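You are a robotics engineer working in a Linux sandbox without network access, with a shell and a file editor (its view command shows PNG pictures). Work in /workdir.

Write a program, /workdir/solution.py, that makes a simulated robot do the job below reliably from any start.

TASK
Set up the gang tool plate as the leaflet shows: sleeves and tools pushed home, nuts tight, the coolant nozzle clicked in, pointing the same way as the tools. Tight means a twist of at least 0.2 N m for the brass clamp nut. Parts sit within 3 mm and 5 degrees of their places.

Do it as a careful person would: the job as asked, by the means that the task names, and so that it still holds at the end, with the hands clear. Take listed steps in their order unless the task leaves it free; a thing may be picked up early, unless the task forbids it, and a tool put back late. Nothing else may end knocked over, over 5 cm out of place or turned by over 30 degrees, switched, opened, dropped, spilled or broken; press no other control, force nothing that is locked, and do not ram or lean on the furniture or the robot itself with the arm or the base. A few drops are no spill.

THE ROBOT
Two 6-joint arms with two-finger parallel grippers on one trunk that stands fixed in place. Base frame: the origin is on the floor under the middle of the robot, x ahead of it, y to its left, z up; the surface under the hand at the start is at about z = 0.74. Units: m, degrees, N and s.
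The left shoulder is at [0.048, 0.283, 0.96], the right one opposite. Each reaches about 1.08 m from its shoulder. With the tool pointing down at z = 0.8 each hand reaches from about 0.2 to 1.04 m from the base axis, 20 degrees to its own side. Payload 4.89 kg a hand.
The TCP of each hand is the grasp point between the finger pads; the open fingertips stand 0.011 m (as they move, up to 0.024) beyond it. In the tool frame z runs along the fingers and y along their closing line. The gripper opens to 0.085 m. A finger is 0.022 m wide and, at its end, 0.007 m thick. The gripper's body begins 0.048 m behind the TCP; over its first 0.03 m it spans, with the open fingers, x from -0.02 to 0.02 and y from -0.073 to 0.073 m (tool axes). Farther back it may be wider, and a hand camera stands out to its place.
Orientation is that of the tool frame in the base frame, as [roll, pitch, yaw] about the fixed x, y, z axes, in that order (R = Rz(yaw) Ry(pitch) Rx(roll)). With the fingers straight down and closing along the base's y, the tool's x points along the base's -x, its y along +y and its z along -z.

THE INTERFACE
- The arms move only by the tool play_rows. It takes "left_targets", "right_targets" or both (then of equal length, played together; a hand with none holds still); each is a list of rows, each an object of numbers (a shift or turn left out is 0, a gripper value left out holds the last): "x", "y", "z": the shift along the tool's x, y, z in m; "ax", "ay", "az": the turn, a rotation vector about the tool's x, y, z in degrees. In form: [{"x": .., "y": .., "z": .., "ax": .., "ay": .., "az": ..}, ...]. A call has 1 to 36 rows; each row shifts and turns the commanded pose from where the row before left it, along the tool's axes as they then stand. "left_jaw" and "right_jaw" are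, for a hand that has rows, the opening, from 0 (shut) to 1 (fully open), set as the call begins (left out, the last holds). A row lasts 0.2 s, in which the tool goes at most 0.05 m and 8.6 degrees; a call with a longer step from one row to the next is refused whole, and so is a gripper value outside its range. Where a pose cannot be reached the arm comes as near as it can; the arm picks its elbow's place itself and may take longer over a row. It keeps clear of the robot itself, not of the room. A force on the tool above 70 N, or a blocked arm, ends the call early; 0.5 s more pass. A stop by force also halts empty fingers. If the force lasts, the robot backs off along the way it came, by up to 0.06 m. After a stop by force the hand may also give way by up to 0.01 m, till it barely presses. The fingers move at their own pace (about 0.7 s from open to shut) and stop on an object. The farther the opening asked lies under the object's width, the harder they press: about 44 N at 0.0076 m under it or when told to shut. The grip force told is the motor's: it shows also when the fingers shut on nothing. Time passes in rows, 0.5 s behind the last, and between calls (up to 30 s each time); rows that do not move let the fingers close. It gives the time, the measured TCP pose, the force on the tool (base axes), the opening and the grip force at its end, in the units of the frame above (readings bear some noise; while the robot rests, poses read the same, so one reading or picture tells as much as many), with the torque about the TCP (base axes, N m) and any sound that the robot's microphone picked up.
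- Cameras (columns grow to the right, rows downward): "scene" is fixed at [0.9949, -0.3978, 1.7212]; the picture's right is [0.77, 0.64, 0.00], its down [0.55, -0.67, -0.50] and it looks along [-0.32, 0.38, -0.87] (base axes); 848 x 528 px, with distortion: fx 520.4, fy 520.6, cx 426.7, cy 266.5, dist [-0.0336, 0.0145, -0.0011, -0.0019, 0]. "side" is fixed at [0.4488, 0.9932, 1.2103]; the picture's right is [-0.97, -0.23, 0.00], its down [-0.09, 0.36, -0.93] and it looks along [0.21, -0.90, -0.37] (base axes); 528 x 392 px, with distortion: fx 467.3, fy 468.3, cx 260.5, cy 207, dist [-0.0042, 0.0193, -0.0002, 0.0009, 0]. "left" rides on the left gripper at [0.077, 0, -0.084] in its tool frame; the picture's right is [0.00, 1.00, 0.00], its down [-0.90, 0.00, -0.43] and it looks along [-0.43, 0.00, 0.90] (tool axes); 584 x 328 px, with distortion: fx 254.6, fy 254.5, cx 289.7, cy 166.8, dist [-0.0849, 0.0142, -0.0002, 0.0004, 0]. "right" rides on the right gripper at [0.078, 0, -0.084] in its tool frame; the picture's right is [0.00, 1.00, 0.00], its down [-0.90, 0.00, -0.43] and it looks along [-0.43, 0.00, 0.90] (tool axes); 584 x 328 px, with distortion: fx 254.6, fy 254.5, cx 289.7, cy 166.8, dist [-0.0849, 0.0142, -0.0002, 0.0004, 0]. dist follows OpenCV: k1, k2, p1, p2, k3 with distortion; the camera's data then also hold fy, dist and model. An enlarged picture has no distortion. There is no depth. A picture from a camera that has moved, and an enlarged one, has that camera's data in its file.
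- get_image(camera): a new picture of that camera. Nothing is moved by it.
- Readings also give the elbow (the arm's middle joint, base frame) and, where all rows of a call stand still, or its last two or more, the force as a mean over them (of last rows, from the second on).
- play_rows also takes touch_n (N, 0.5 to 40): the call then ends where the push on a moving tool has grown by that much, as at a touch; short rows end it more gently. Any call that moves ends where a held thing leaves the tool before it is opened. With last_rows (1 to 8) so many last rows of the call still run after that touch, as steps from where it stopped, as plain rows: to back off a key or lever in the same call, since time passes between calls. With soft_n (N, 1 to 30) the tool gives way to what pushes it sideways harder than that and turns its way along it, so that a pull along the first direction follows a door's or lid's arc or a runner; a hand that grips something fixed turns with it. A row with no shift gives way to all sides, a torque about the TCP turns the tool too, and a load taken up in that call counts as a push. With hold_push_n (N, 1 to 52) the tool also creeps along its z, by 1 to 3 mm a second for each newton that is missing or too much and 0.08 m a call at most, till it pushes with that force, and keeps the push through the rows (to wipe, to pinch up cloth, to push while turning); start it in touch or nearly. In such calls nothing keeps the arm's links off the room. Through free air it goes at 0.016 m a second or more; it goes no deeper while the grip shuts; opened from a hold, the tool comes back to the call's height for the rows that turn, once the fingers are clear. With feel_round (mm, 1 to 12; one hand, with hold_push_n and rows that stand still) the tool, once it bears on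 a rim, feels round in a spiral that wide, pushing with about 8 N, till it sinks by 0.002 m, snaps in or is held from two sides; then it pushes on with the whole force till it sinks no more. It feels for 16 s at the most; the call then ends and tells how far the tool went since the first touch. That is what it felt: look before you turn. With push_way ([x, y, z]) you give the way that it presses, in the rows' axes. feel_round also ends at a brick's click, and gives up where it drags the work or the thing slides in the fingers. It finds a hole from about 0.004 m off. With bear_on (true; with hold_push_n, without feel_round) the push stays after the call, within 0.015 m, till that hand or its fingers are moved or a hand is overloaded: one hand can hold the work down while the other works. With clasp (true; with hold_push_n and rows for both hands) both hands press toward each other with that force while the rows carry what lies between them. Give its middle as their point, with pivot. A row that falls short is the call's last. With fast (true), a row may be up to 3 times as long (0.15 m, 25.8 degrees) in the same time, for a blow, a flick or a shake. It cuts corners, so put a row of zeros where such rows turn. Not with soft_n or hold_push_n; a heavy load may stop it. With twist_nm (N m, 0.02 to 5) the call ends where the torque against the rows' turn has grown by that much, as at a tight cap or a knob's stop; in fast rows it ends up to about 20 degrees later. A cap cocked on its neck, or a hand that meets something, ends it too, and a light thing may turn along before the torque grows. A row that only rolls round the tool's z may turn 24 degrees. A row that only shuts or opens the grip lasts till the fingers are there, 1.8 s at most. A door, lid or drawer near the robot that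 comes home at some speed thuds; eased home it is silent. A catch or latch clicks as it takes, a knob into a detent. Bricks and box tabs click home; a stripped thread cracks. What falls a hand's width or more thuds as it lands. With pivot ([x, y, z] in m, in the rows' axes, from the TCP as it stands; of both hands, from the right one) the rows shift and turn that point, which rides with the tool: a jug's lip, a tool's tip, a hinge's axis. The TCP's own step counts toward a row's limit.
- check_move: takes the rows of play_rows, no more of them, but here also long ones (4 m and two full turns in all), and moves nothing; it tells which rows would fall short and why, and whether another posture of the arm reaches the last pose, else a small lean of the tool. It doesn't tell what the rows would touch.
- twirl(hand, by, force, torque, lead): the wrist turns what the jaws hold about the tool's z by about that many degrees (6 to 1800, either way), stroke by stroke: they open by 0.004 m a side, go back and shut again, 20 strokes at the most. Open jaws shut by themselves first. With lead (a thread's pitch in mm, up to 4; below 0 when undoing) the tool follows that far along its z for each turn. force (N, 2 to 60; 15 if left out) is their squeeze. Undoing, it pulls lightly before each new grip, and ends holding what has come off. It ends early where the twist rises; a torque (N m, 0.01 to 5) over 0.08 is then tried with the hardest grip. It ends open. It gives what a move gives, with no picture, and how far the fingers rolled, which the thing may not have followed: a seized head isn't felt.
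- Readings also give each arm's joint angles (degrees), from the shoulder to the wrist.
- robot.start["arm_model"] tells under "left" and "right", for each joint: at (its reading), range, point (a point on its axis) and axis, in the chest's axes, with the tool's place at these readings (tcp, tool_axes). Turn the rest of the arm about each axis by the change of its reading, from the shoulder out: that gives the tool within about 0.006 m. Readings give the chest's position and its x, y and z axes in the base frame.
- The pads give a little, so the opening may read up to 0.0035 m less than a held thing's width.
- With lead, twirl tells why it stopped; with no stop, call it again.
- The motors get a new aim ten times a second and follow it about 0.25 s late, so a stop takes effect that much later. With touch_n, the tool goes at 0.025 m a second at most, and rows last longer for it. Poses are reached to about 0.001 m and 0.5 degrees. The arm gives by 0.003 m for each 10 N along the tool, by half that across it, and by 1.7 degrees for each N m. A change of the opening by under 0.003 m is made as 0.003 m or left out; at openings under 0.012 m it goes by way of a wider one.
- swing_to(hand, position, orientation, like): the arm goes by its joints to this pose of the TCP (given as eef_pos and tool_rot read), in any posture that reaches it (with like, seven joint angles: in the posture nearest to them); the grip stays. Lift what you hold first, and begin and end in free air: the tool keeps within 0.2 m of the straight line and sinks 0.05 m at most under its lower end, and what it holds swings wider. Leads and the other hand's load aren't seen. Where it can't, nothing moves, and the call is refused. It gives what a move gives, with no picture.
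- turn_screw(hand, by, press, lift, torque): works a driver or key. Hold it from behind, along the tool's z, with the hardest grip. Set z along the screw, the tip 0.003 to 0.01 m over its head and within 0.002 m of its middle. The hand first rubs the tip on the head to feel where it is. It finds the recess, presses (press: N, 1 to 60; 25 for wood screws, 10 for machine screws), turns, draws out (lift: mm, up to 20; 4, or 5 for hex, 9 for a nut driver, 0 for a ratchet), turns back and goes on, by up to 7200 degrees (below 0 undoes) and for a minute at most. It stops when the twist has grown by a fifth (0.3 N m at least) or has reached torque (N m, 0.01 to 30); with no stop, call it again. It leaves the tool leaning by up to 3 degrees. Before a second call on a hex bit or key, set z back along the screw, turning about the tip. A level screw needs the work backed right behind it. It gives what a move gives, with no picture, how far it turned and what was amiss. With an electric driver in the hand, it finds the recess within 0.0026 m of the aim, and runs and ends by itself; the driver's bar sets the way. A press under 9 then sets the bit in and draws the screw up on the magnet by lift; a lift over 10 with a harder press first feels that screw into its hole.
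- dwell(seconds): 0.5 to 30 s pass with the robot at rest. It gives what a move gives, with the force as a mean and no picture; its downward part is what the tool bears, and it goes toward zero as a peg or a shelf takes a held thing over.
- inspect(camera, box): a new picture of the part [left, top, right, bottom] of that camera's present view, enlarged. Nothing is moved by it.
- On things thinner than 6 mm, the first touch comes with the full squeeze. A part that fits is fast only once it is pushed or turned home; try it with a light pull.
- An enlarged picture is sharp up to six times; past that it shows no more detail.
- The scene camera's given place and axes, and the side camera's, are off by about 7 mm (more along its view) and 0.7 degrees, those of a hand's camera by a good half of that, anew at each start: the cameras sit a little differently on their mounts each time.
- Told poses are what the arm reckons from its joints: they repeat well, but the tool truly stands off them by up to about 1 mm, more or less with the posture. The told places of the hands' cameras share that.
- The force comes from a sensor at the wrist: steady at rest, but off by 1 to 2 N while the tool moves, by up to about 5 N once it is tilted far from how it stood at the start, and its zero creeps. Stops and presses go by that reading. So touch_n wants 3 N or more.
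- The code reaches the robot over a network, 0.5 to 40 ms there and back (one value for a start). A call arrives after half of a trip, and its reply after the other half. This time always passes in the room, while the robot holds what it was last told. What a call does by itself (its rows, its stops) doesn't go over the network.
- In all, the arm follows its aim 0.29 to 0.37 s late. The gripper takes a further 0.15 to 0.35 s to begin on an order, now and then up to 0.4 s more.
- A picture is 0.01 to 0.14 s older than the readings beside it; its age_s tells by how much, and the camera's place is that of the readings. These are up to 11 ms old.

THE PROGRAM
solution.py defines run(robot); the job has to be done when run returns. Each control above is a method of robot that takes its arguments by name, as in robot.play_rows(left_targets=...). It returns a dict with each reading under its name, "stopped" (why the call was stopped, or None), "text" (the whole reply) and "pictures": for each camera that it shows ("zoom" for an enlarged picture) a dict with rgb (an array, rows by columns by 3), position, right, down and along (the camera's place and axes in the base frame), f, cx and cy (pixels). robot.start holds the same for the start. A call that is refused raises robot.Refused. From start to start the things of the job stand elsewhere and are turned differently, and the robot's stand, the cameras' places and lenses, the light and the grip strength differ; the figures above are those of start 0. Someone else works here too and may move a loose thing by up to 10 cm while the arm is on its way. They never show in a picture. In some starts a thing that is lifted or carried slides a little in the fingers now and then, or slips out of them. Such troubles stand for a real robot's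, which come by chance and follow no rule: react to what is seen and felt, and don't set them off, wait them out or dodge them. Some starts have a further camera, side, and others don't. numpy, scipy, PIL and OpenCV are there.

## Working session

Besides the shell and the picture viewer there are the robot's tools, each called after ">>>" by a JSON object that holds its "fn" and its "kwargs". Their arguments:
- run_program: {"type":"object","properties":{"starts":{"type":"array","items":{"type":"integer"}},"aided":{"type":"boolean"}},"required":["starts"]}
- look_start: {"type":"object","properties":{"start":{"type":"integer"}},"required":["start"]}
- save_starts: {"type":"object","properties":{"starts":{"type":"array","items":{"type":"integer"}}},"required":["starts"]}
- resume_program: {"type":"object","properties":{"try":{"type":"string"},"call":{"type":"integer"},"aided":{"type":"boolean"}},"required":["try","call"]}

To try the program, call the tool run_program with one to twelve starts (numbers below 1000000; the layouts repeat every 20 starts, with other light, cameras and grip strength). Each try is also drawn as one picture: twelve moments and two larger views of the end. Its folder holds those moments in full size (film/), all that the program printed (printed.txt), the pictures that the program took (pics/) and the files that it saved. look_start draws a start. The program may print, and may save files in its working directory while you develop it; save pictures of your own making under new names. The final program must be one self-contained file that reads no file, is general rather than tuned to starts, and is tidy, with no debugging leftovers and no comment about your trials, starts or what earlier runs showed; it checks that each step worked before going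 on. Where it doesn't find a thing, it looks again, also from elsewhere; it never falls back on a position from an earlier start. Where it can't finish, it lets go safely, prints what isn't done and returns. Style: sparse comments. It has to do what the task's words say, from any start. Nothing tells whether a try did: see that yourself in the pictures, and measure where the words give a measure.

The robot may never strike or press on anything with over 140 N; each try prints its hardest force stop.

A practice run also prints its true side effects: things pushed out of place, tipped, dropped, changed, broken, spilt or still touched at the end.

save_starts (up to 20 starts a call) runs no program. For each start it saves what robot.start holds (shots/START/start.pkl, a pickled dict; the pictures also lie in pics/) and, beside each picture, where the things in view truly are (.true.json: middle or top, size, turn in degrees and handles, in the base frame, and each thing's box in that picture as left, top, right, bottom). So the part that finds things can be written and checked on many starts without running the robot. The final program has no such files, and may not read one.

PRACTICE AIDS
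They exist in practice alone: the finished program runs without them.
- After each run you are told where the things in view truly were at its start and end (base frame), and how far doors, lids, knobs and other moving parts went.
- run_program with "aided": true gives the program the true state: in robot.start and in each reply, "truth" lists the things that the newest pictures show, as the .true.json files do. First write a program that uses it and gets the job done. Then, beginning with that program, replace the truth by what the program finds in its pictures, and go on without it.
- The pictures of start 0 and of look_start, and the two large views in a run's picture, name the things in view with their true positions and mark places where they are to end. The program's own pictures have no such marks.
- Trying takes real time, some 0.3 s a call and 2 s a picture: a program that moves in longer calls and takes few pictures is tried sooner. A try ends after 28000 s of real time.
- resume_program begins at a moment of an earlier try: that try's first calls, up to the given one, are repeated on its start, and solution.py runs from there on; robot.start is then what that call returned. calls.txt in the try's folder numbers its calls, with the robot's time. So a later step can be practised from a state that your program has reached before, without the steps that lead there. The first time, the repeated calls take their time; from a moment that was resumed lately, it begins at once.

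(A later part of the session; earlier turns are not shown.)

```bash
cd /workdir && grep -E " trouble .*(slipped|come down)" runs/0[12]*/log.txt | awk '{print $1,$2,$3,$5,$6,$8,$9,$10}' | head -60; cat src/c_arm.py
```

```text
runs/015_start3/log.txt: c390 t584 ('red', 0) red has slipped
runs/017_start22/log.txt: c104 t129 ('holder', 1) holder has slipped
runs/017_start24/log.txt: c465 t652 ('sleeve', 0) sleeve has slipped
runs/017_start32/log.txt: c344 t507 ('sleeve', 0) sleeve has slipped
runs/017_start34/log.txt: c249 t360 ('sleeve', 1) sleeve has slipped
runs/021_start24/log.txt: c228 t346 ('sleeve', 1) sleeve has slipped
runs/021_start24/log.txt: c284 t432 ('sleeve', 2) sleeve has slipped
runs/021_start29/log.txt: c271 t411 ('sleeve', 1) sleeve has slipped
runs/021_start29/log.txt: c335 t510 ('sleeve', 2) sleeve has slipped
runs/021_start29/log.txt: c792 t1910 ('nozzle', 0) nozzle has slipped
runs/025_start41/log.txt: c255 t410 ('sleeve', 1) sleeve has slipped
runs/025_start43/log.txt: c691 t1587 ('nut', 3) nut has slipped
runs/025_start46/log.txt: c255 t424 ('sleeve', 1) sleeve has slipped
runs/025_start46/log.txt: c348 t580 ('sleeve', 3) sleeve has slipped
runs/025_start50/log.txt: c308 t523 ('sleeve', 0) sleeve has slipped
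runs/025_start50/log.txt: c330 t556 ('sleeve', 0) sleeve has slipped
runs/025_start50/log.txt: c760 t1427 ('nut', 1) nut has slipped
runs/025_start50/log.txt: c872 t1899 ('nut', 3) nut has slipped
runs/025_start54/log.txt: c218 t346 ('sleeve', 0) sleeve has slipped
runs/025_start54/log.txt: c240 t377 ('sleeve', 0) sleeve hasn't come
runs/025_start54/log.txt: c323 t494 ('sleeve', 0) sleeve has slipped
runs/025_start56/log.txt: c246 t386 ('sleeve', 1) sleeve hasn't come
runs/025_start57/log.txt: c186 t283 ('sleeve', 0) sleeve has slipped
runs/025_start57/log.txt: c357 t567 ('red', 0) red has slipped
runs/025_start57/log.txt: c909 t2089 ('nozzle', 0) nozzle has slipped


# ---------------------------------------------------------------- arms

def posture(side, T):
    """The arm's heading, wrist roll, stretch (m short of straight) and wrist points; None if out of reach."""
    base = np.array([0.06, 0.42 * side, 0.96])
    wrist = T[:3, 3] - 0.242 * T[:3, 2]
    d = wrist - base
    radius = np.hypot(d[0], d[1])
    if radius < 0.28:
        return None
    way = heading(d) + side * np.degrees(np.arcsin(0.134 / radius))
    across = level(way + 90)
    link = np.cross(T[:3, 2], across)
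    if np.linalg.norm(link) < 0.45:
        return None
    link = unit(link)
    inner = wrist - 0.1 * link
    housing = inner + 0.134 * side * across
    spare = 0.817 - np.linalg.norm(housing - base)
    roll = np.degrees(np.arctan2(np.cross(-link, T[:3, 0]) @ -T[:3, 2], -link @ T[:3, 0]))
    if spare < 0.003 or abs(roll) > 171:
        return None
    return way, roll, spare, np.array([wrist, inner, housing])


class Arm:
    def __init__(self, rig, name):
        self.rig, self.name, self.side = rig, name, 1 if name == "left" else -1
        self.aim = self.pose
        self.correction = np.eye(4)
        self.tare = np.zeros(3)             # the force that is read in free air
        self.kind = self.hold = None        # what the hand holds, and how
        picture = rig.robot.start["pictures"][name]
        self.lens = View(picture)
        self.mount = inv(self.pose) @ self.lens.told

    def reading(self, key):
        return self.rig.last[f"{self.name}_{key}"]

    @property
    def pose(self):
        R = Rotation.from_euler("xyz", self.reading("tool_rot"), degrees=True).as_matrix()
        return pose(self.reading("eef_pos"), R)

    @property
    def width(self):
        return float(np.clip(self.reading("grip_width"), 0, 0.086))

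    @property
    def force(self):
        return np.array(self.reading("force"), float)

    @property
    def holding(self):
        return self.hold is not None and -0.005 < self.width - self.hold.width < 0.003

    @property
    def held(self):
        return self.pose @ self.hold.G

    def reaches(self, T):
        return posture(self.side, T) is not None

    def route(self, A, B, speed=0.04, spin=8.0):
        """Poses from A to B, turning the way that the wrist allows."""
        ends = posture(self.side, A), posture(self.side, B)
        yaw = rotvec(B[:3, :3] @ A[:3, :3].T)[2]
        if None not in ends:
            yaw = ends[1][0] + ends[1][1] - ends[0][0] - ends[0][1]
        rest = rotvec(A[:3, :3].T @ turn(Z, -yaw) @ B[:3, :3])
        whole = np.linalg.norm(A[:3, :3].T @ Z * yaw + rest)
        if np.linalg.norm(rest) > 5:
            whole = abs(yaw) + np.linalg.norm(rest)
        n = int(max(1, np.ceil(np.linalg.norm(B[:3, 3] - A[:3, 3]) / speed), np.ceil(whole / spin)))
        return [pose(A[:3, 3] + t * (B[:3, 3] - A[:3, 3]),
                     turn(Z, t * yaw) @ A[:3, :3] @ turn(rest, t * np.linalg.norm(rest)))
                for t in np.arange(1, n + 1) / n]

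    def play(self, poses, jaw=None, **options):
        """Plays the poses as rows; gives the reason if the call was stopped."""
        if jaw is not None:
            options[f"{self.name}_jaw"] = float(np.clip(jaw / OPEN, 0, 1))
        for first in range(0, len(poses), 36):
            path = [self.aim] + poses[first:first + 36]
            steps = [inv(A) @ B for A, B in zip(path, path[1:])]
            rows = [dict(zip(("x", "y", "z", "ax", "ay", "az"), np.r_[T[:3, 3], rotvec(T[:3, :3])].round(7).tolist()))
                    for T in steps]
            stopped = self.rig.call("play_rows", **{f"{self.name}_targets": rows}, **options)["stopped"]
            self.aim = path[-1]
            if stopped:
                self.aim, row = self.pose, re.search(r"row (\d+).*on the row's line", stopped)
                if row and int(row[1]) < len(path):
                    A, B = path[int(row[1]) - 1:int(row[1]) + 1]
                    way = unit(B[:3, 3] - A[:3, 3])
                    if np.linalg.norm(difference(A, B)[3:]) < 0.005:
                        self.aim = shifted(B, way * ((self.aim[:3, 3] - B[:3, 3]) @ way))
                return stopped
        return None

    def astray(self, T):
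        error = difference(self.pose, T)
        return np.linalg.norm(error[:3]) > 0.004 or np.linalg.norm(error[3:]) > 0.02

    def resync(self):
        self.aim = self.pose

    def move(self, *stations, speed=0.04, spin=8.0, **options):
        poses = [self.aim]
        for T in stations:
            if not np.allclose(T, poses[-1], atol=1e-6):
                poses += poses[-1:] * (len(poses) > 1) + self.route(poses[-1], T, speed, spin)
        return self.play(poses[1:] or poses, **options)

    def shift(self, d, **options):
        return self.move(shifted(self.aim, d), **options)

    def grip(self, width):
        self.play([self.aim], jaw=width)

    def settle(self, point, target, approach, tolerance=0.00025):
        """Brings a point of the tool's frame onto target; small errors need a run-up along approach."""
        for _ in range(3):
            error = target - apply(self.pose, point)
            if np.linalg.norm(error - approach * (error @ approach)) < tolerance and abs(error @ approach) < 0.001:
                return
            goal = shifted(self.aim, error)
            if self.play([shifted(goal, -0.004 * approach), shifted(goal, -0.002 * approach), goal]):
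                raise Trouble("the hand was stopped while lining up")

    def view(self, around=None):
        """A picture from the hand's camera, enlarged to the given points if there are any."""
        if around is None:
            picture = self.rig.robot.get_image(camera=self.name)["pictures"][self.name]
        else:
            self.lens.T = self.pose @ self.mount
            uv, size = self.lens.project(around), self.lens.size
            r2 = np.minimum((((uv - self.lens.centre) / self.lens.f) ** 2).sum(1, keepdims=True), 2.0)
            uv = np.clip(self.lens.centre + (uv - self.lens.centre) * (1 - 0.075 * r2), 0, size)
            share = np.clip(((np.ptp(uv, axis=0) + 24) / size).max(), 0.2, 1.0)
            corner = np.clip((uv.min(0) + uv.max(0) - share * size) / 2, 0, size * (1 - share))
            box = np.round(np.r_[corner, corner + share * size]).astype(int).tolist()
            picture = self.rig.robot.inspect(camera=self.name, box=box)["pictures"]["zoom"]
        return View(picture, self.correction, self.pose, self.width)


class Rig:
    def __init__(self, robot):
        self.robot, self.last, self.clicked = robot, robot.start, False
        self.left, self.right = Arm(self, "left"), Arm(self, "right")
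        self.arms = [self.left, self.right]

    def call(self, control, **arguments):
        try:
            self.last = getattr(self.robot, control)(**arguments)
        except self.robot.Refused as refusal:
            raise Trouble(f"{control} was refused: {refusal}") from None
        self.clicked |= any(word in self.last["text"] for word in ("snap", "click"))
        return self.last
```

View /workdir/runs/025_start41/film.png

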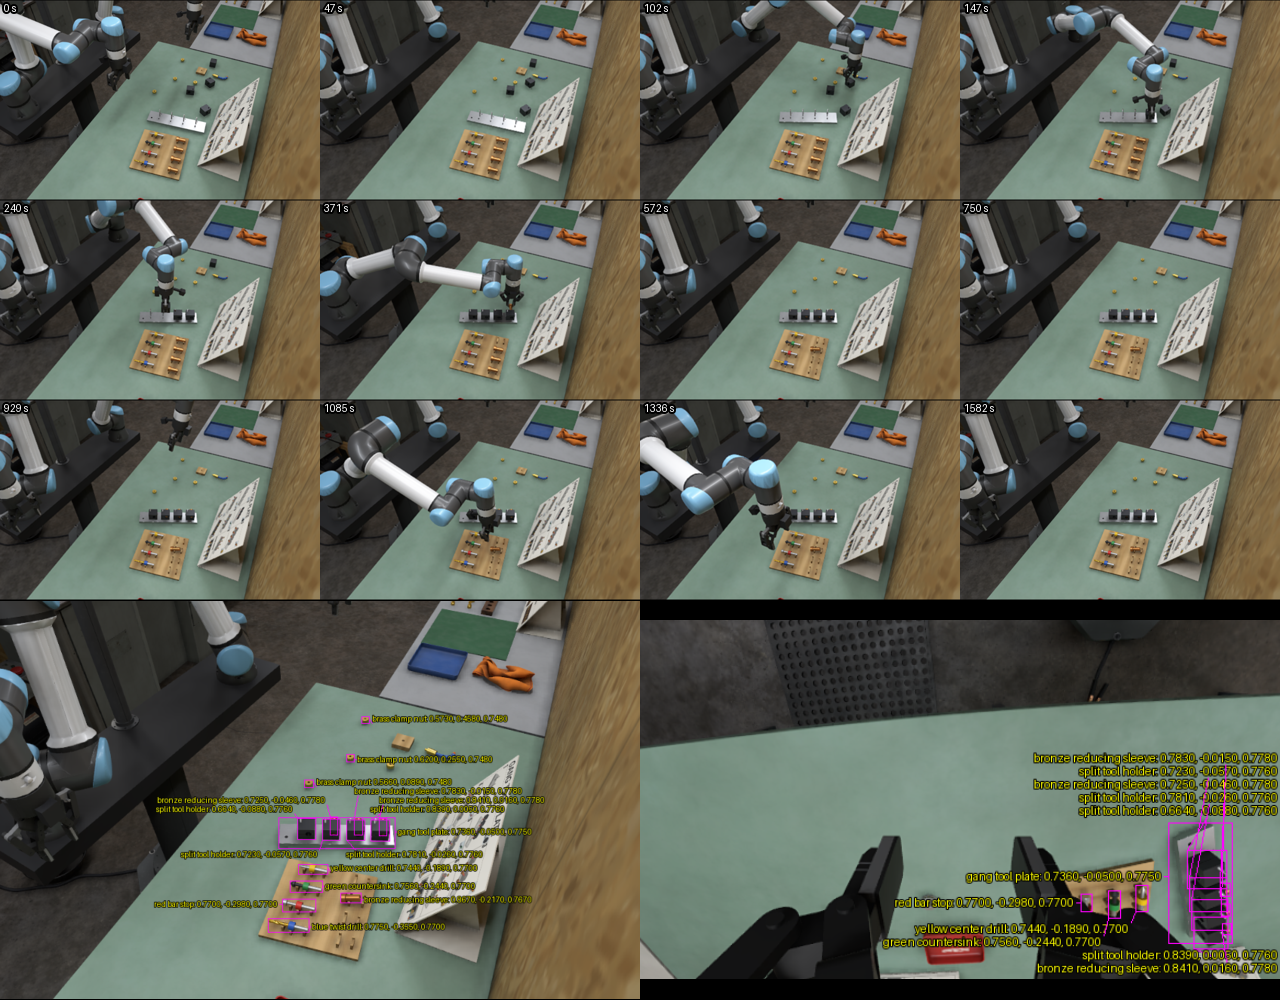

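```bash
cd /workdir && sed -n '/c239 /,/c275 /p' runs/025_start41/log.txt | cut -c1-200; echo; sed -n '/c229 /,/c262 /p' runs/025_start56/log.txt | cut -c1-200; cat dev/u6.py
```

```text
063 c239 t389 plate 0.765 [-0.1  0.   0. ][ 0.   0.  -0.2]
064 c239 t389 measure ('sleeve', 0) 0.87 0.54 [-0.   0.2 -0.3][0.1 0.3 0. ]
    c239 t389 pick ('sleeve', 1) right 0.155
065 c241 t393 identify ['sleeve'] [ 0.875 -0.214  0.77 ] sleeve[ 869.6 -215.8  769.8][-179.6   89.6 -165.4]C 0.8
066 c245 t396 near sleeve 0.843 [0.5 0.4 0.4][-0.1  0.4  0.1]
    c251 t404 reach_in -0.00129 None
    c253 t406 closed sleeve 0.0231 [-0.2  0.  -0.5][-0.   0.2  0. ]
    c255 t410 trouble ('sleeve', 1) the sleeve has slipped out of the fingers
067 c260 t416 plate 0.81 [0.3 0.3 0. ][0.  0.  0.1]
068 c260 t416 measure ('sleeve', 1) 0.394 0 [-0.   0.  -5.5][ 0.1 -0.1 -0. ]
    c260 t416 pick ('sleeve', 1) right 0.168
069 c262 t420 identify ['sleeve'] [ 0.902 -0.322  0.77 ] sleeve[ 897.4 -324.3  769.8][ 178.6   89.7 -167.2]C 0.787
070 c264 t420 identify ['sleeve'] [ 0.862 -0.218  0.755] sleeve[ 852.3 -228.8  769.9][ 0.4 90.  27.3]C 0.315
071 c267 t423 near sleeve 0.809 [0.1 0.2 0.4][-0.1  0.5  0. ]
    c271 t429 reach_in -0.00106 None
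    c273 t431 closed sleeve 0.0231 [0.6 0.  0.3][-0. -0. -0.]
072 c277 t438 held sleeve 0.861 [-0.2 -0.2 -0.1][-0.   0.  -0.2]
    c282 t448 closed sleeve 0.0231 [ 0.3 -0.   0. ][-0.  0. -0.]
073 c285 t455 held sleeve 0.746 [-0.8 -0.3 -0.1][0.  0.2 0.1]
074 c285 t455 plate 0.803 [-0.3 -0.6  0. ][ 0.  0. -0.]
    c291 t467 poke ('sleeve', 1) [-0.151  0.283 -0.   ] 1.11 4 [ 0.   0.2 -0.3]
    c296 t476 poke ('sleeve', 1) [-0.096  0.333 -0.   ] 1.11 4 [-0.3 -0.1  0.2]
    c299 t482 poke ('sleeve', 1) [-0.196  0.106 -0.   ] 0.977 4 [ 0.1  0.5 -0.6]
    c304 t492 poke ('sleeve', 1) [ 0.204  0.401 -0.   ] 12 4 [-1.2 -0.3  0.1]
    c305 t496 push ('sleeve', 1) 7 [-0.1  0.3  0.2][0.2 0.4 0.3] [-0.3  0.7 -0.4] False
    c306 t498 push ('sleeve', 1) 10 [0.  0.4 0.2][0.3 0.4 0.3] [-0.3  1.1  0.1] False
075 c310 t502 plate 0.837 [0.1 0.4 0. ][ 0.  0. -0.]
076 c310 t502 measure ('sleeve', 1) 0.842 0.541 [ 0.   0.1 -0.4][0.2 0.4 0. ]
    c310 t502 pick ('sleeve', 2) right 0.161
077 c312 t506 identify ['sleeve'] [ 0.889 -0.268  0.77 ] sleeve[ 883.5 -270.1  769.8][-179.7   89.6 -165.3]C 0.815
078 c316 t508 near sleeve 0.8 [0.2 0.2 0.5][-0.1  0.4  0. ]
    c319 t512 reach_in -0.00112 None
    c321 t515 closed sleeve 0.0231 [ 0.1 -0.  -0.3][ 0.  -0.1  0. ]
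079 c325 t522 held sleeve 0.877 [-0.1 -0.2  0.2][-0.   0.1 -0. ]
    c330 t534 closed sleeve 0.0231 [ 0.2 -0.  -0.2][ 0.   0.1 -0. ]
080 c333 t540 held sleeve 0.864 [-0.3 -0.1  0. ][0.  0.4 0.1]
081 c333 t540 plate 0.825 [0.1 0.1 0. ][0.  0.  0.1]
    c339 t555 poke ('sleeve', 2) [-0.016  0.022 -0.   ] 8.84 4 [-0.1  0.4 -2.5]
    c340 t556 poke ('sleeve', 2) [ 0.084  0.012 -0.   ] 11.6 7 [-0.9  0.5 -2.1]
    c341 t560 push ('sleeve', 2) 7 [-0.3 -0.   0.1][0.1 0.2 0.3] [-1.2  0.7 -0.9] False
    c342 t562 push ('sleeve', 2) 10 [-0.2  0.1  0.2][0.1 0.2 0.3] [-0.8  1.2 -1. ] False
082 c346 t566 plate 0.828 [ 0.  -0.1  0. ][ 0.  0. -0.]
083 c346 t566 measure ('sleeve', 2) 0.839 0.595 [ 0.   0.  -0.4][0.2 0.4 0. ]
084 c348 t568 plate 0.838 [0.1 0.3 0. ][0.  0.  0.1]
085 c348 t568 measure ('sleeve', 3) 0.366 0 [-0.   0.  -5.9][-0.1 -0.1  0. ]
086 c358 t580 identify ['sleeve'] [ 0.862 -0.226  0.755] sleeve[ 851.2 -216.8  769.9][-1.1 90.   4.5]C 0.556
087,088,089,090,091,092,093,094,095,096,097,098 c375 t598 survey {} [734.1 -49.8 740. ][   0.     0.  -151.9] [970.8 -31.8 740. ][0.  0.  5.8] [1031.4 -750.2  740. ][0.  0.  2.8]
    c375 t598 pick ('sleeve', 3) right 0.138
099 c377 t607 identify ['sleeve'] [ 0.857 -0.216  0.77 ] sleeve[ 868.5 -220.1  770. ][   3.6   90.  -161.9]C 0.231
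    c378 t607 moved ('sleeve', 3) the sleeve isn't where it was
100 c380 t610 plate 0.842 [1.4 1.  0. ][0. 0. 0.]
101 c380 t610 measure ('sleeve', 3) 0.364 0 [-0.   0.1 -5.9][ 0.  -0.1 -0. ]
102 c390 t622 identify ['sleeve'] [ 0.86  -0.225  0.755] sleeve[ 851.4 -216.5  770. ][-0.1 89.9  5.7]C 0.525
103 c393 t625 identify ['sleeve'] [ 0.864 -0.221  0.755] sleeve[ 850.4 -216.3  769.9][-179.5   90.  -172.9]C 0.477
104 c403 t636 identify ['sleeve'] [ 0.863 -0.222  0.755] sleeve[ 852.5 -223.7  770. ][-0.  90.  24.1]C 0.404
105,106,107,108,109,110,111,112,113,114,115,116 c409 t643 survey {'sleeve': 1} [734. -50. 740.][   0.     0.  -151.9] [970.8 -31.5 740. ][0.  0.  5.7] [1029.3 -750.4  740. ][-0.   0.   3.8]
117,118,119,120,121,122,123,124,125,126,127,128,129,130 c440 t694 survey {'sleeve': 1} [734.7 -50.9 740. ][   0.     0.  -151.9] [970.2 -25.2 740. ][-0.   0.   5.8] [1028.7 -750.3  740. ][ 0.  -0.   5
    c440 t694 trouble ('sleeve', 3) the sleeve or the plate is not to be seen
131 c442 t702 plate 0.855 [0.5 1.8 0. ][0. 0. 0.]
132 c442 t702 measure ('sleeve', 3) 0.354 0 [-0.  -0.  -5.8][ 0. -0. -0.]
133 c445 t708 gone nut [572.2 457.8 739.9][ 0. -0. -0.]
134 c448 t710 identify ['nut', 'yellow'] [0.571 0.457 0.755] nut[572.1 457.4 739.9][ 0. -0. -0.]0.74 0.687
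135 c453 t715 identify ['sleeve'] [ 0.86  -0.226  0.755] sleeve[ 851.7 -216.7  769.9][-0.8 90.   5.1]C 0.554
136,137,138,139,140,141,142,143,144,145,146,147 c470 t734 survey {} [733.8 -49.5 740. ][   0.     0.  -151.9] [970.7 -32.1 740. ][ 0.  -0.   5.8] [1031.  -747.5  740. ][0.  0.  2.6]
    c470 t734 pick ('sleeve', 3) right 0.138
148 c472 t742 identify ['sleeve'] [ 0.858 -0.216  0.77 ] sleeve[ 847.9 -219.5  783.9][179.6   1.2 180. ]0.75 0.201
    c473 t742 moved ('sleeve', 3) the sleeve isn't where it was
149 c475 t746 plate 0.863 [1.2 0.5 0. ][0.  0.  0.1]
150 c475 t746 measure ('sleeve', 3) 0.298 0 [-0.   0.1 -5.5][ 0.1 -0.  -0. ]
151 c485 t758 identify ['sleeve'] [ 0.86  -0.225  0.755] sleeve[ 851.  -216.8  769.9][ 0.3 89.9  6. ]C 0.538
152 c488 t761 identify ['sleeve'] [ 0.864 -0.22   0.755] sleeve[ 850.  -216.6  769.9][-179.9   90.  -173.4]C 0.49
153 c498 t773 identify ['sleeve'] [ 0.861 -0.219  0.755] sleeve[ 852.6 -223.4  770. ][-0.3 90.  23.8]C 0.412
154,155,156,157,158,159,160,161,162,163,164,165 c504 t780 survey {'sleeve': 1} [733.6 -49.7 740. ][   0.     0.  -151.9] [969.8 -21.1 740. ][ 0.  -0.   5.8] [1028.1 -751.1  740. ][-0.  -0.   4.7]
166,167,168,169,170,171,172,173,174,175,176,177,178,179 c534 t825 survey {'sleeve': 1} [734.9 -50.8 740. ][   0.     0.  -151.9] [970.  -21.2 740. ][ 0.  -0.   5.8] [1029.  -755.3  740. ][0.  0.  5.3]
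    c534 t825 trouble ('sleeve', 3) the sleeve or the plate is not to be seen
180 c544 t842 identify ['sleeve'] [ 0.859 -0.225  0.755] sleeve[ 851.4 -216.5  769.9][-2.1 90.   3.6]C 0.573
181,182,183,184,185,186,187,188,189,190,191,192 c562 t862 survey {} [733.9 -49.8 740. ][   0.     0.  -151.9] [969.3 -20.6 740. ][ 0.  -0.   5.8] [1028.  -750.2  740. ][-0.  -0.   4.4]
193 c564 t870 plate 0.846 [1.1 0.7 0. ][0.  0.  0.1]
194 c564 t870 measure ('sleeve', 3) 0.355 0 [ 0.   0.1 -5.8][ 0.2 -0.  -0. ]
    c564 t870 pick ('sleeve', 3) right 0.634
195 c566 t874 identify ['sleeve'] [ 0.857 -0.216  0.77 ] sleeve[ 851.8 -221.8  769.8][-179.8   89.9 -161. ]C 0.508
    c567 t874 moved ('sleeve', 3) the sleeve lies differently
196 c569 t878 plate 0.857 [0.  0.1 0. ][ 0.  0. -0.]
197 c569 t878 measure ('sleeve', 3) 0.352 0 [ 0.   0.2 -5.8][ 0.1 -0.  -0. ]
    c569 t878 pick ('sleeve', 3) right 0.657
198 c571 t882 identify ['sleeve'] [ 0.857 -0.22   0.77 ] sleeve[ 851.7 -222.7  769.7][-179.8   89.9 -160.2]C 0.49
199 c575 t885 near sleeve 0.372 [-0.  -0.  -0.1][ 0.  -0.   0.3]
    c577 t888 moved ('sleeve', 3) the sleeve lies differently
200 c579 t891 plate 0.837 [ 0.1 -0.   0. ][0. 0. 0.]
201 c579 t891 measure ('sleeve', 3) 0.343 0 [ 0.   0.2 -5.7][0.1 0.  0. ]
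    c579 t891 pick ('sleeve', 3) right 0.659
202 c581 t895 identify ['sleeve'] [ 0.857 -0.221  0.77 ] sleeve[ 853.7 -221.6  769.9][ 0.2 90.  18.7]C 0.462
203 c585 t898 near sleeve 0.394 [-0.   0.3 -0.1][-0.   0.  -0.1]
    c587 t901 moved ('sleeve', 3) the sleeve lies differently
204 c589 t904 plate 0.857 [ 0.2 -0.   0. ][ 0.  0. -0.]
205 c589 t904 measure ('sleeve', 3) 0.368 0 [ 0.   0.2 -5.9][ 0.2 -0.1 -0. ]
    c589 t904 pick ('sleeve', 3) right 0.664
206 c591 t908 identify ['sleeve'] [ 0.859 -0.219  0.77 ] sleeve[ 853.5 -225.6  769.8][ 0.2 90.  19.1]C 0.279
207 c593 t908 identify ['sleeve'] [ 0.863 -0.221  0.755] sleeve[ 852.  -222.7  770. ][ 0.5 90.  13.4]C 0.231
    c593 t908 moved ('sleeve', 3) the sleeve isn't where it was
208 c595 t912 plate 0.838 [-0.  -0.1  0. ][ 0.   0.  -0.1]
209 c595 t912 measure ('sleeve', 3) 0.408 0 [ 0.   0.2 -5.8][0.1 0.  0. ]
210 c605 t925 identify ['sleeve'] [ 0.861 -0.226  0.755] sleeve[ 850.9 -216.4  769.9][ 0.6 89.9  6.2]C 0.547
211,212,213,214,215,216,217,218,219,220,221,222 c622 t944 survey {} [733.5 -50.  740. ][   0.     0.  -151.9] [970.6 -31.9 740. ][ 0.  -0.   5.8] [1031.1 -747.3  740. ][0.  0.  2.6]
    c622 t944 pick ('sleeve', 3) right 0.138
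223 c624 t952 identify ['sleeve'] [ 0.857 -0.216  0.77 ] sleeve[ 851.4 -221.8  769.8][-180.    90.  -161.7]C 0.425
    c625 t952 moved ('sleeve', 3) the sleeve isn't where it was
224 c627 t956 plate 0.873 [1.6 1.1 0. ][0.  0.  0.1]
225 c627 t956 measure ('sleeve', 3) 0.359 0 [-0.   0.1 -5.7][ 0.1 -0.   0. ]
226 c637 t969 identify ['sleeve'] [ 0.86  -0.225  0.755] sleeve[ 851.5 -216.7  769.9][ 0.6 89.9  6.2]C 0.591
227,228,229,230,231,232,233,234,235,236,237,238 c654 t988 survey {} [733.8 -49.8 740. ][   0.     0.  -151.9] [970.8 -31.7 740. ][0.  0.  5.8] [1029.8 -750.3  740. ][-0.   0.   3.7]
    c654 t988 pick ('sleeve', 3) right 0.137
239 c656 t996 identify ['sleeve'] [ 0.857 -0.216  0.77 ] sleeve[ 850.5 -223.4  770. ][-1.6 90.   6.4]C 0.229
    c657 t996 moved ('sleeve', 3) the sleeve isn't where it was
240 c659 t1000 plate 0.863 [1.5 0.8 0. ][0.  0.  0.1]
241 c659 t1000 measure ('sleeve', 3) 0.352 0 [-0.   0.1 -5.7][ 0. -0. -0.]
242 c669 t1012 identify ['sleeve'] [ 0.86  -0.225  0.755] sleeve[ 853.3 -216.5  769.9][-0.1 89.9  5.6]C 0.646
243,244,245,246,247,248,249,250,251,252,253,254 c686 t1030 survey {} [733.8 -49.3 740. ][   0.     0.  -151.9] [970.8 -31.8 740. ][0.  0.  5.8] [1030.  -749.4  740. ][-0.   0.   3.5]
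    c686 t1030 pick ('sleeve', 3) right 0.634
255 c688 t1038 identify ['sleeve'] [ 0.859 -0.216  0.77 ] sleeve[ 854.5 -221.6  762. ][-179.8   83.9 -163. ]0.75 0.414
    c689 t1038 moved ('sleeve', 3) the sleeve isn't where it was
256 c691 t1043 plate 0.859 [1.3 0.3 0. ][0.  0.  0.1]
257 c691 t1043 measure ('sleeve', 3) 0.373 0 [-0.   0.  -5.7][0.1 0.  0. ]
258 c694 t1049 gone nut [572.1 457.4 739.9][ 0. -0. -0.]
259 c697 t1051 identify ['nut', 'yellow'] [0.572 0.457 0.755] nut[572.1 457.4 739.9][ 0. -0. -0.]0.74 0.6
260 c702 t1056 identify ['sleeve'] [ 0.86  -0.226  0.755] sleeve[ 850.9 -216.7  770. ][-0.1 89.9  5.5]C 0.555
261,262,263,264,265,266,267,268,269,270,271,272 c719 t1075 survey {} [733.7 -49.5 740. ][   0.     0.  -151.9] [970.9 -31.7 740. ][0.  0.  5.8] [1031.2 -748.   740. ][0.  0.  3.1]
    c719 t1075 pick ('sleeve', 3) right 0.641
273 c721 t1084 identify ['sleeve'] [ 0.857 -0.216  0.77 ] sleeve[ 846.3 -219.8  783.9][ 179.6   -0.2 -180. ]0.75 0.175
    c722 t1084 moved ('sleeve', 3) the sleeve isn't where it was
274 c724 t1088 plate 0.853 [1.3 0.5 0. ][0.  0.  0.1]
275 c724 t1088 measure ('sleeve', 3) 0.36 0 [-0.   0.1 -5.9][ 0. -0. -0.]
276 c734 t1100 identify ['sleeve'] [ 0.859 -0.225  0.755] sleeve[ 851.2 -216.7  769.9][-2.  90.   3.6]C 0.548
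277,278,279,280,281,282,283,284,285,286,287,288 c751 t1120 survey {} [733.7 -49.5 740. ][   0.     0.  -151.9] [970.5 -32.1 740. ][0.  0.  5.8] [1028.3 -750.6  740. ][ 0.  -0.   5.4]
    c751 t1120 pick ('sleeve', 3) right 0.635
289 c753 t1128 identify ['sleeve'] [ 0.857 -0.216  0.77 ] sleeve[ 854.  -221.5  762. ][-179.9   85.1 -163.3]0.75 0.379
    c754 t1128 moved ('sleeve', 3) the sleeve isn't where it was
290 c756 t1132 plate 0.867 [1.4 0.3 0. ][0. 0. 0.]
291 c756 t1132 measure ('sleeve', 3) 0.37 0 [-0.   0.1 -5.9][ 0.1 -0.  -0. ]
292 c766 t1145 identify ['sleeve'] [ 0.861 -0.226  0.755] sleeve[ 851.4 -216.4  769.9][ 178.2   90.  -176.3]C 0.569
293,294,295,296,297,298,299,300,301,302,303,304 c784 t1163 survey {} [733.8 -50.  740. ][   0.     0.  -151.9] [970.7 -31.8 740. ][0.  0.  5.8] [1029.9 -751.5  740. ][-0. -0.  4.]
    c784 t1163 pick ('sleeve', 3) right 0.137
305 c786 t1172 identify ['sleeve'] [ 0.857 -0.216  0.77 ] sleeve[ 852.9 -220.4  769.9][ 0.2 89.9 16.5]C 0.449
    c787 t1172 moved ('sleeve', 3) the sleeve isn't where it was
306 c789 t1176 plate 0.854 [1.4 1.1 0. ][ 0.  0. -0.]
307 c789 t1176 measure ('sleeve', 3) 0.365 0 [-0.   0.  -5.7][0. 0. 0.]
308 c792 t1182 gone nut [572.1 457.4 739.9][ 0. -0. -0.]
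309 c795 t1184 identify ['nut', 'yellow'] [0.571 0.456 0.755] nut[572.1 457.7 739.9][ 0. -0. -0.]0.74 0.706
310 c800 t1188 identify ['sleeve'] [ 0.859 -0.226  0.755] sleeve[ 853.2 -216.7  769.8][ 0.  89.9  5.7]C 0.668
311,312,313,314,315,316,317,318,319,320,321,322 c817 t1207 survey {} [734.  -49.9 740. ][   0.     0.  -151.8] [970.8 -32.1 740. ][0.  0.  5.8] [1029.8 -750.9  740. ][-0.  -0.   3.9]
    c817 t1207 pick ('sleeve', 3) right 0.641
323 c819 t1216 identify ['sleeve'] [ 0.859 -0.216  0.77 ] sleeve[ 853.7 -214.9  769.8][ 0.  89.9 -0.2]C 0.174
    c820 t1216 moved ('sleeve', 3) the sleeve isn't where it was
324 c822 t1220 plate 0.835 [1.1 0.9 0. ][ 0.  0. -0.]
325 c822 t1220 measure ('sleeve', 3) 0.372 0 [-0.   0.  -5.8][-0.  0. -0.]
326 c832 t1232 identify ['sleeve'] [ 0.86  -0.226  0.755] sleeve[ 851.5 -216.6  770. ][ 0.6 89.9  6.4]C 0.524
327 c835 t1235 identify ['sleeve'] [ 0.863 -0.22   0.755] sleeve[ 850.5 -216.8  769.9][-0.5 89.9  6.2]C 0.511
328 c845 t1246 identify ['sleeve'] [ 0.862 -0.221  0.755] sleeve[ 854.  -220.1  761.9][-179.2   85.2 -152.6]0.75 0.345
329,330,331,332,333,334,335,336,337,338,339,340 c851 t1253 survey {'sleeve': 1} [733.5 -50.  740. ][   0.     0.  -151.9] [970.9 -31.9 740. ][0.  0.  5.8] [1031.4 -747.2  740. ][-0.   0.   2.7]
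341,342,343,344,345,346,347,348,349,350,351,352,353,354 c881 t1300 survey {'sleeve': 1} [734.4 -49.8 740. ][   0.     0.  -151.9] [971.  -31.9 740. ][0.  0.  5.8] [1029.2 -755.1  740. ][-0.  -0.   5.3
    c881 t1300 trouble ('sleeve', 3) the sleeve or the plate is not to be seen
355 c883 t1309 plate 0.86 [0.8 0.7 0. ][ 0.   0.  -0.1]
356 c883 t1309 measure ('sleeve', 3) 0.348 0 [-0.   0.1 -5.7][-0.  0. -0.]
357 c886 t1315 gone nut [572.1 457.7 739.9][ 0. -0. -0.]
358 c889 t1317 identify ['nut', 'yellow'] [0.572 0.456 0.755] nut[572.1 457.7 739.9][ 0. -0. -0.]0.74 0.74
359 c894 t1322 identify ['sleeve'] [ 0.863 -0.226  0.755] sleeve[ 851.6 -217.1  769.9][ 0.  89.9  5.9]C 0.554
360,361,362,363,364,365,366,367,368,369,370,371 c912 t1342 survey {} [733.6 -49.9 740. ][   0.     0.  -151.8] [970.8 -31.8 740. ][0.  0.  5.8] [1031.3 -747.9  740. ][-0.   0.   2.6]
    c912 t1342 pick ('sleeve', 3) right 0.138
372 c914 t1351 identify ['sleeve'] [ 0.858 -0.216  0.77 ] sleeve[ 869.  -220.4  770. ][-179.3   90.    16. ]C 0.243
    c915 t1351 moved ('sleeve', 3) the sleeve isn't where it was
373 c917 t1354 plate 0.855 [1.6 0.8 0. ][0. 0. 0.]
374 c917 t1354 measure ('sleeve', 3) 0.379 0 [-0.  -0.  -5.9][-0.1 -0.1  0. ]
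375 c927 t1367 identify ['sleeve'] [ 0.862 -0.227  0.755] sleeve[ 850.6 -216.4  769.9][ 178.7   90.  -176. ]C 0.573
376,377,378,379,380,381,382,383,384,385,386,387 c944 t1386 survey {} [733.7 -49.7 740. ][   0.     0.  -151.9] [970.  -24.3 740. ][-0.   0.   5.8] [1029.1 -749.9  740. ][-0.   0.   3.7]
    c944 t1386 pick ('sleeve', 3) right 0.634
388 c946 t1394 identify ['sleeve'] [ 0.857 -0.216  0.77 ] sleeve[ 854.3 -221.6  762.1][-179.6   82.3 -163.3]0.75 0.391
    c947 t1394 moved ('sleeve', 3) the sleeve isn't where it was
389 c949 t1398 plate 0.867 [1.3 0.8 0. ][0.  0.  0.1]
390 c949 t1398 measure ('sleeve', 3) 0.362 0 [ 0.   0.1 -5.8][0.1 0.  0. ]
391 c959 t1411 identify ['sleeve'] [ 0.859 -0.226  0.755] sleeve[ 851.1 -216.9  769.9][ 0.7 89.9  6.1]C 0.552
392,393,394,395,396,397,398,399,400,401,402,403 c976 t1430 survey {} [733.8 -49.8 740. ][   0.     0.  -151.9] [970.8 -32.2 740. ][0.  0.  5.8] [1031.5 -747.9  740. ][-0.   0.   2.8]
    c976 t1430 pick ('sleeve', 3) right 1.14
404 c978 t1439 identify ['sleeve'] [ 0.857 -0.216  0.77 ] sleeve[ 854.2 -221.6  762.4][-178.5   88.3 -162.5]0.75 0.338
    c979 t1439 moved ('sleeve', 3) the sleeve isn't where it was
405 c981 t1443 plate 0.848 [1.4 0.9 0. ][ 0.  0. -0.]
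406 c981 t1443 measure ('sleeve', 3) 0.386 0 [-0.   0.1 -5.8][ 0.1  0.  -0. ]
407 c984 t1449 gone nut [572.1 457.7 739.9][ 0. -0. -0.]
408 c987 t1452 identify ['nut', 'yellow'] [0.571 0.457 0.755] nut[572.2 457.8 739.9][ 0. -0. -0.]0.74 0.534
409 c992 t1456 identify ['sleeve'] [ 0.862 -0.226  0.755] sleeve[ 851.4 -216.6  769.9][ 0.6 89.9  6.4]C 0.534
410 c995 t1460 identify ['sleeve'] [ 0.865 -0.22   0.755] sleeve[ 851.  -214.5  770. ][-0.3 90.  18.3]C 0.329
411 c996 t1460 identify ['nut', 'yellow'] [0.571 0.455 0.755] nut[571.8 458.  739.9][-0. -0.  0.]0.74 0.926
412 c1006 t1472 identify ['sleeve'] [ 0.864 -0.22   0.755] sleeve[ 851.4 -224.   769.9][ 179.3   90.  -156.5]C 0.451
413,414,415,416,417,418,419,420,421,422,423,424 c1012 t1479 survey {'sleeve': 1} [733.6 -49.8 740. ][   0.     0.  -151.9] [970.8 -31.5 740. ][0.  0.  5.7] [1028.6 -751.8  740. ][-0.  -0.   5.1]
425,426,427,428,429,430,431,432,433,434,435,436,437,438 c1042 t1527 survey {'sleeve': 1} [734.5 -50.  740. ][   0.     0.  -151.9] [970.2 -25.  740. ][-0.   0.   5.8] [1029.1 -755.4  740. ][-0.   0.  
    c1042 t1527 trouble ('sleeve', 3) the sleeve or the plate is not to be seen
439 c1045 t1538 gone nut [571.8 458.  739.9][-0. -0.  0.]
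440 c1048 t1540 identify ['nut', 'yellow'] [0.572 0.457 0.755] nut[572.4 457.7 739.9][ 0. -0. -0.]0.74 0.49
441 c1053 t1544 identify ['sleeve'] [ 0.86  -0.224  0.755] sleeve[ 851.3 -216.4  770. ][ 0.  89.9  5.7]C 0.541
442 c1056 t1547 identify ['nut', 'yellow'] [0.571 0.455 0.755] nut[571.7 458.1 740. ][-0. -0.  0.]0.74 0.926
443,444,445,446,447,448,449,450,451,452,453,454 c1071 t1565 survey {} [733.9 -49.7 740. ][   0.     0.  -151.9] [969.6 -20.8 740. ][-0.  -0.   5.7] [1028.1 -750.8  740. ][ 0.  -0.   5.3]
455 c1073 t1574 plate 0.85 [1.3 0.6 0. ][ 0.  0. -0.]
456 c1073 t1574 measure ('sleeve', 3) 0.333 0 [-0.   0.1 -5.6][ 0.1 -0.  -0. ]
    c1073 t1574 pick ('sleeve', 3) right 0.138
457 c1075 t1577 identify ['sleeve'] [ 0.857 -0.216  0.77 ] sleeve[ 853.  -221.3  769.8][-0.2 90.  18.1]C 0.441
    c1076 t1577 moved ('sleeve', 3) the sleeve isn't where it was

exec(open('/workdir/dev/sh.py').read())
ims=[];lab=[]
for spec in sys.argv[2].split(','):
    st,n=map(int,spec.split(':')); v=lv(f'{sys.argv[1]}_start{st}',n); a=v.extra['args']; sc=v.extra['scene']
    b=Bench(); b.plate=sc['plate']; b.mounted=sc['mounted']; items=[]; screen=None
    if 'T' in v.extra:
        if isinstance(a[0],tuple): items=[(SHAPES[a[0][0]],v.extra['T'])]; screen=Shape().add(b.assembly(a[0]),b.plate,edges=False)
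        elif isinstance(a[0],str): items=[(SHAPES[a[0]],v.extra['T'])]
        else: items=[(b.assembly(),v.extra['T'])]
    elif len(a)>2 and a[2]: items=[(SHAPES[a[2][0]],a[2][1])]
    ims.append(overlay(v,items,screen=screen)); lab.append(spec)
tile(ims,int(sys.argv[3]) if len(sys.argv)>3 else 3,'v/a.png',labels=lab,w=int(sys.argv[4]) if len(sys.argv)>4 else 1400)
```

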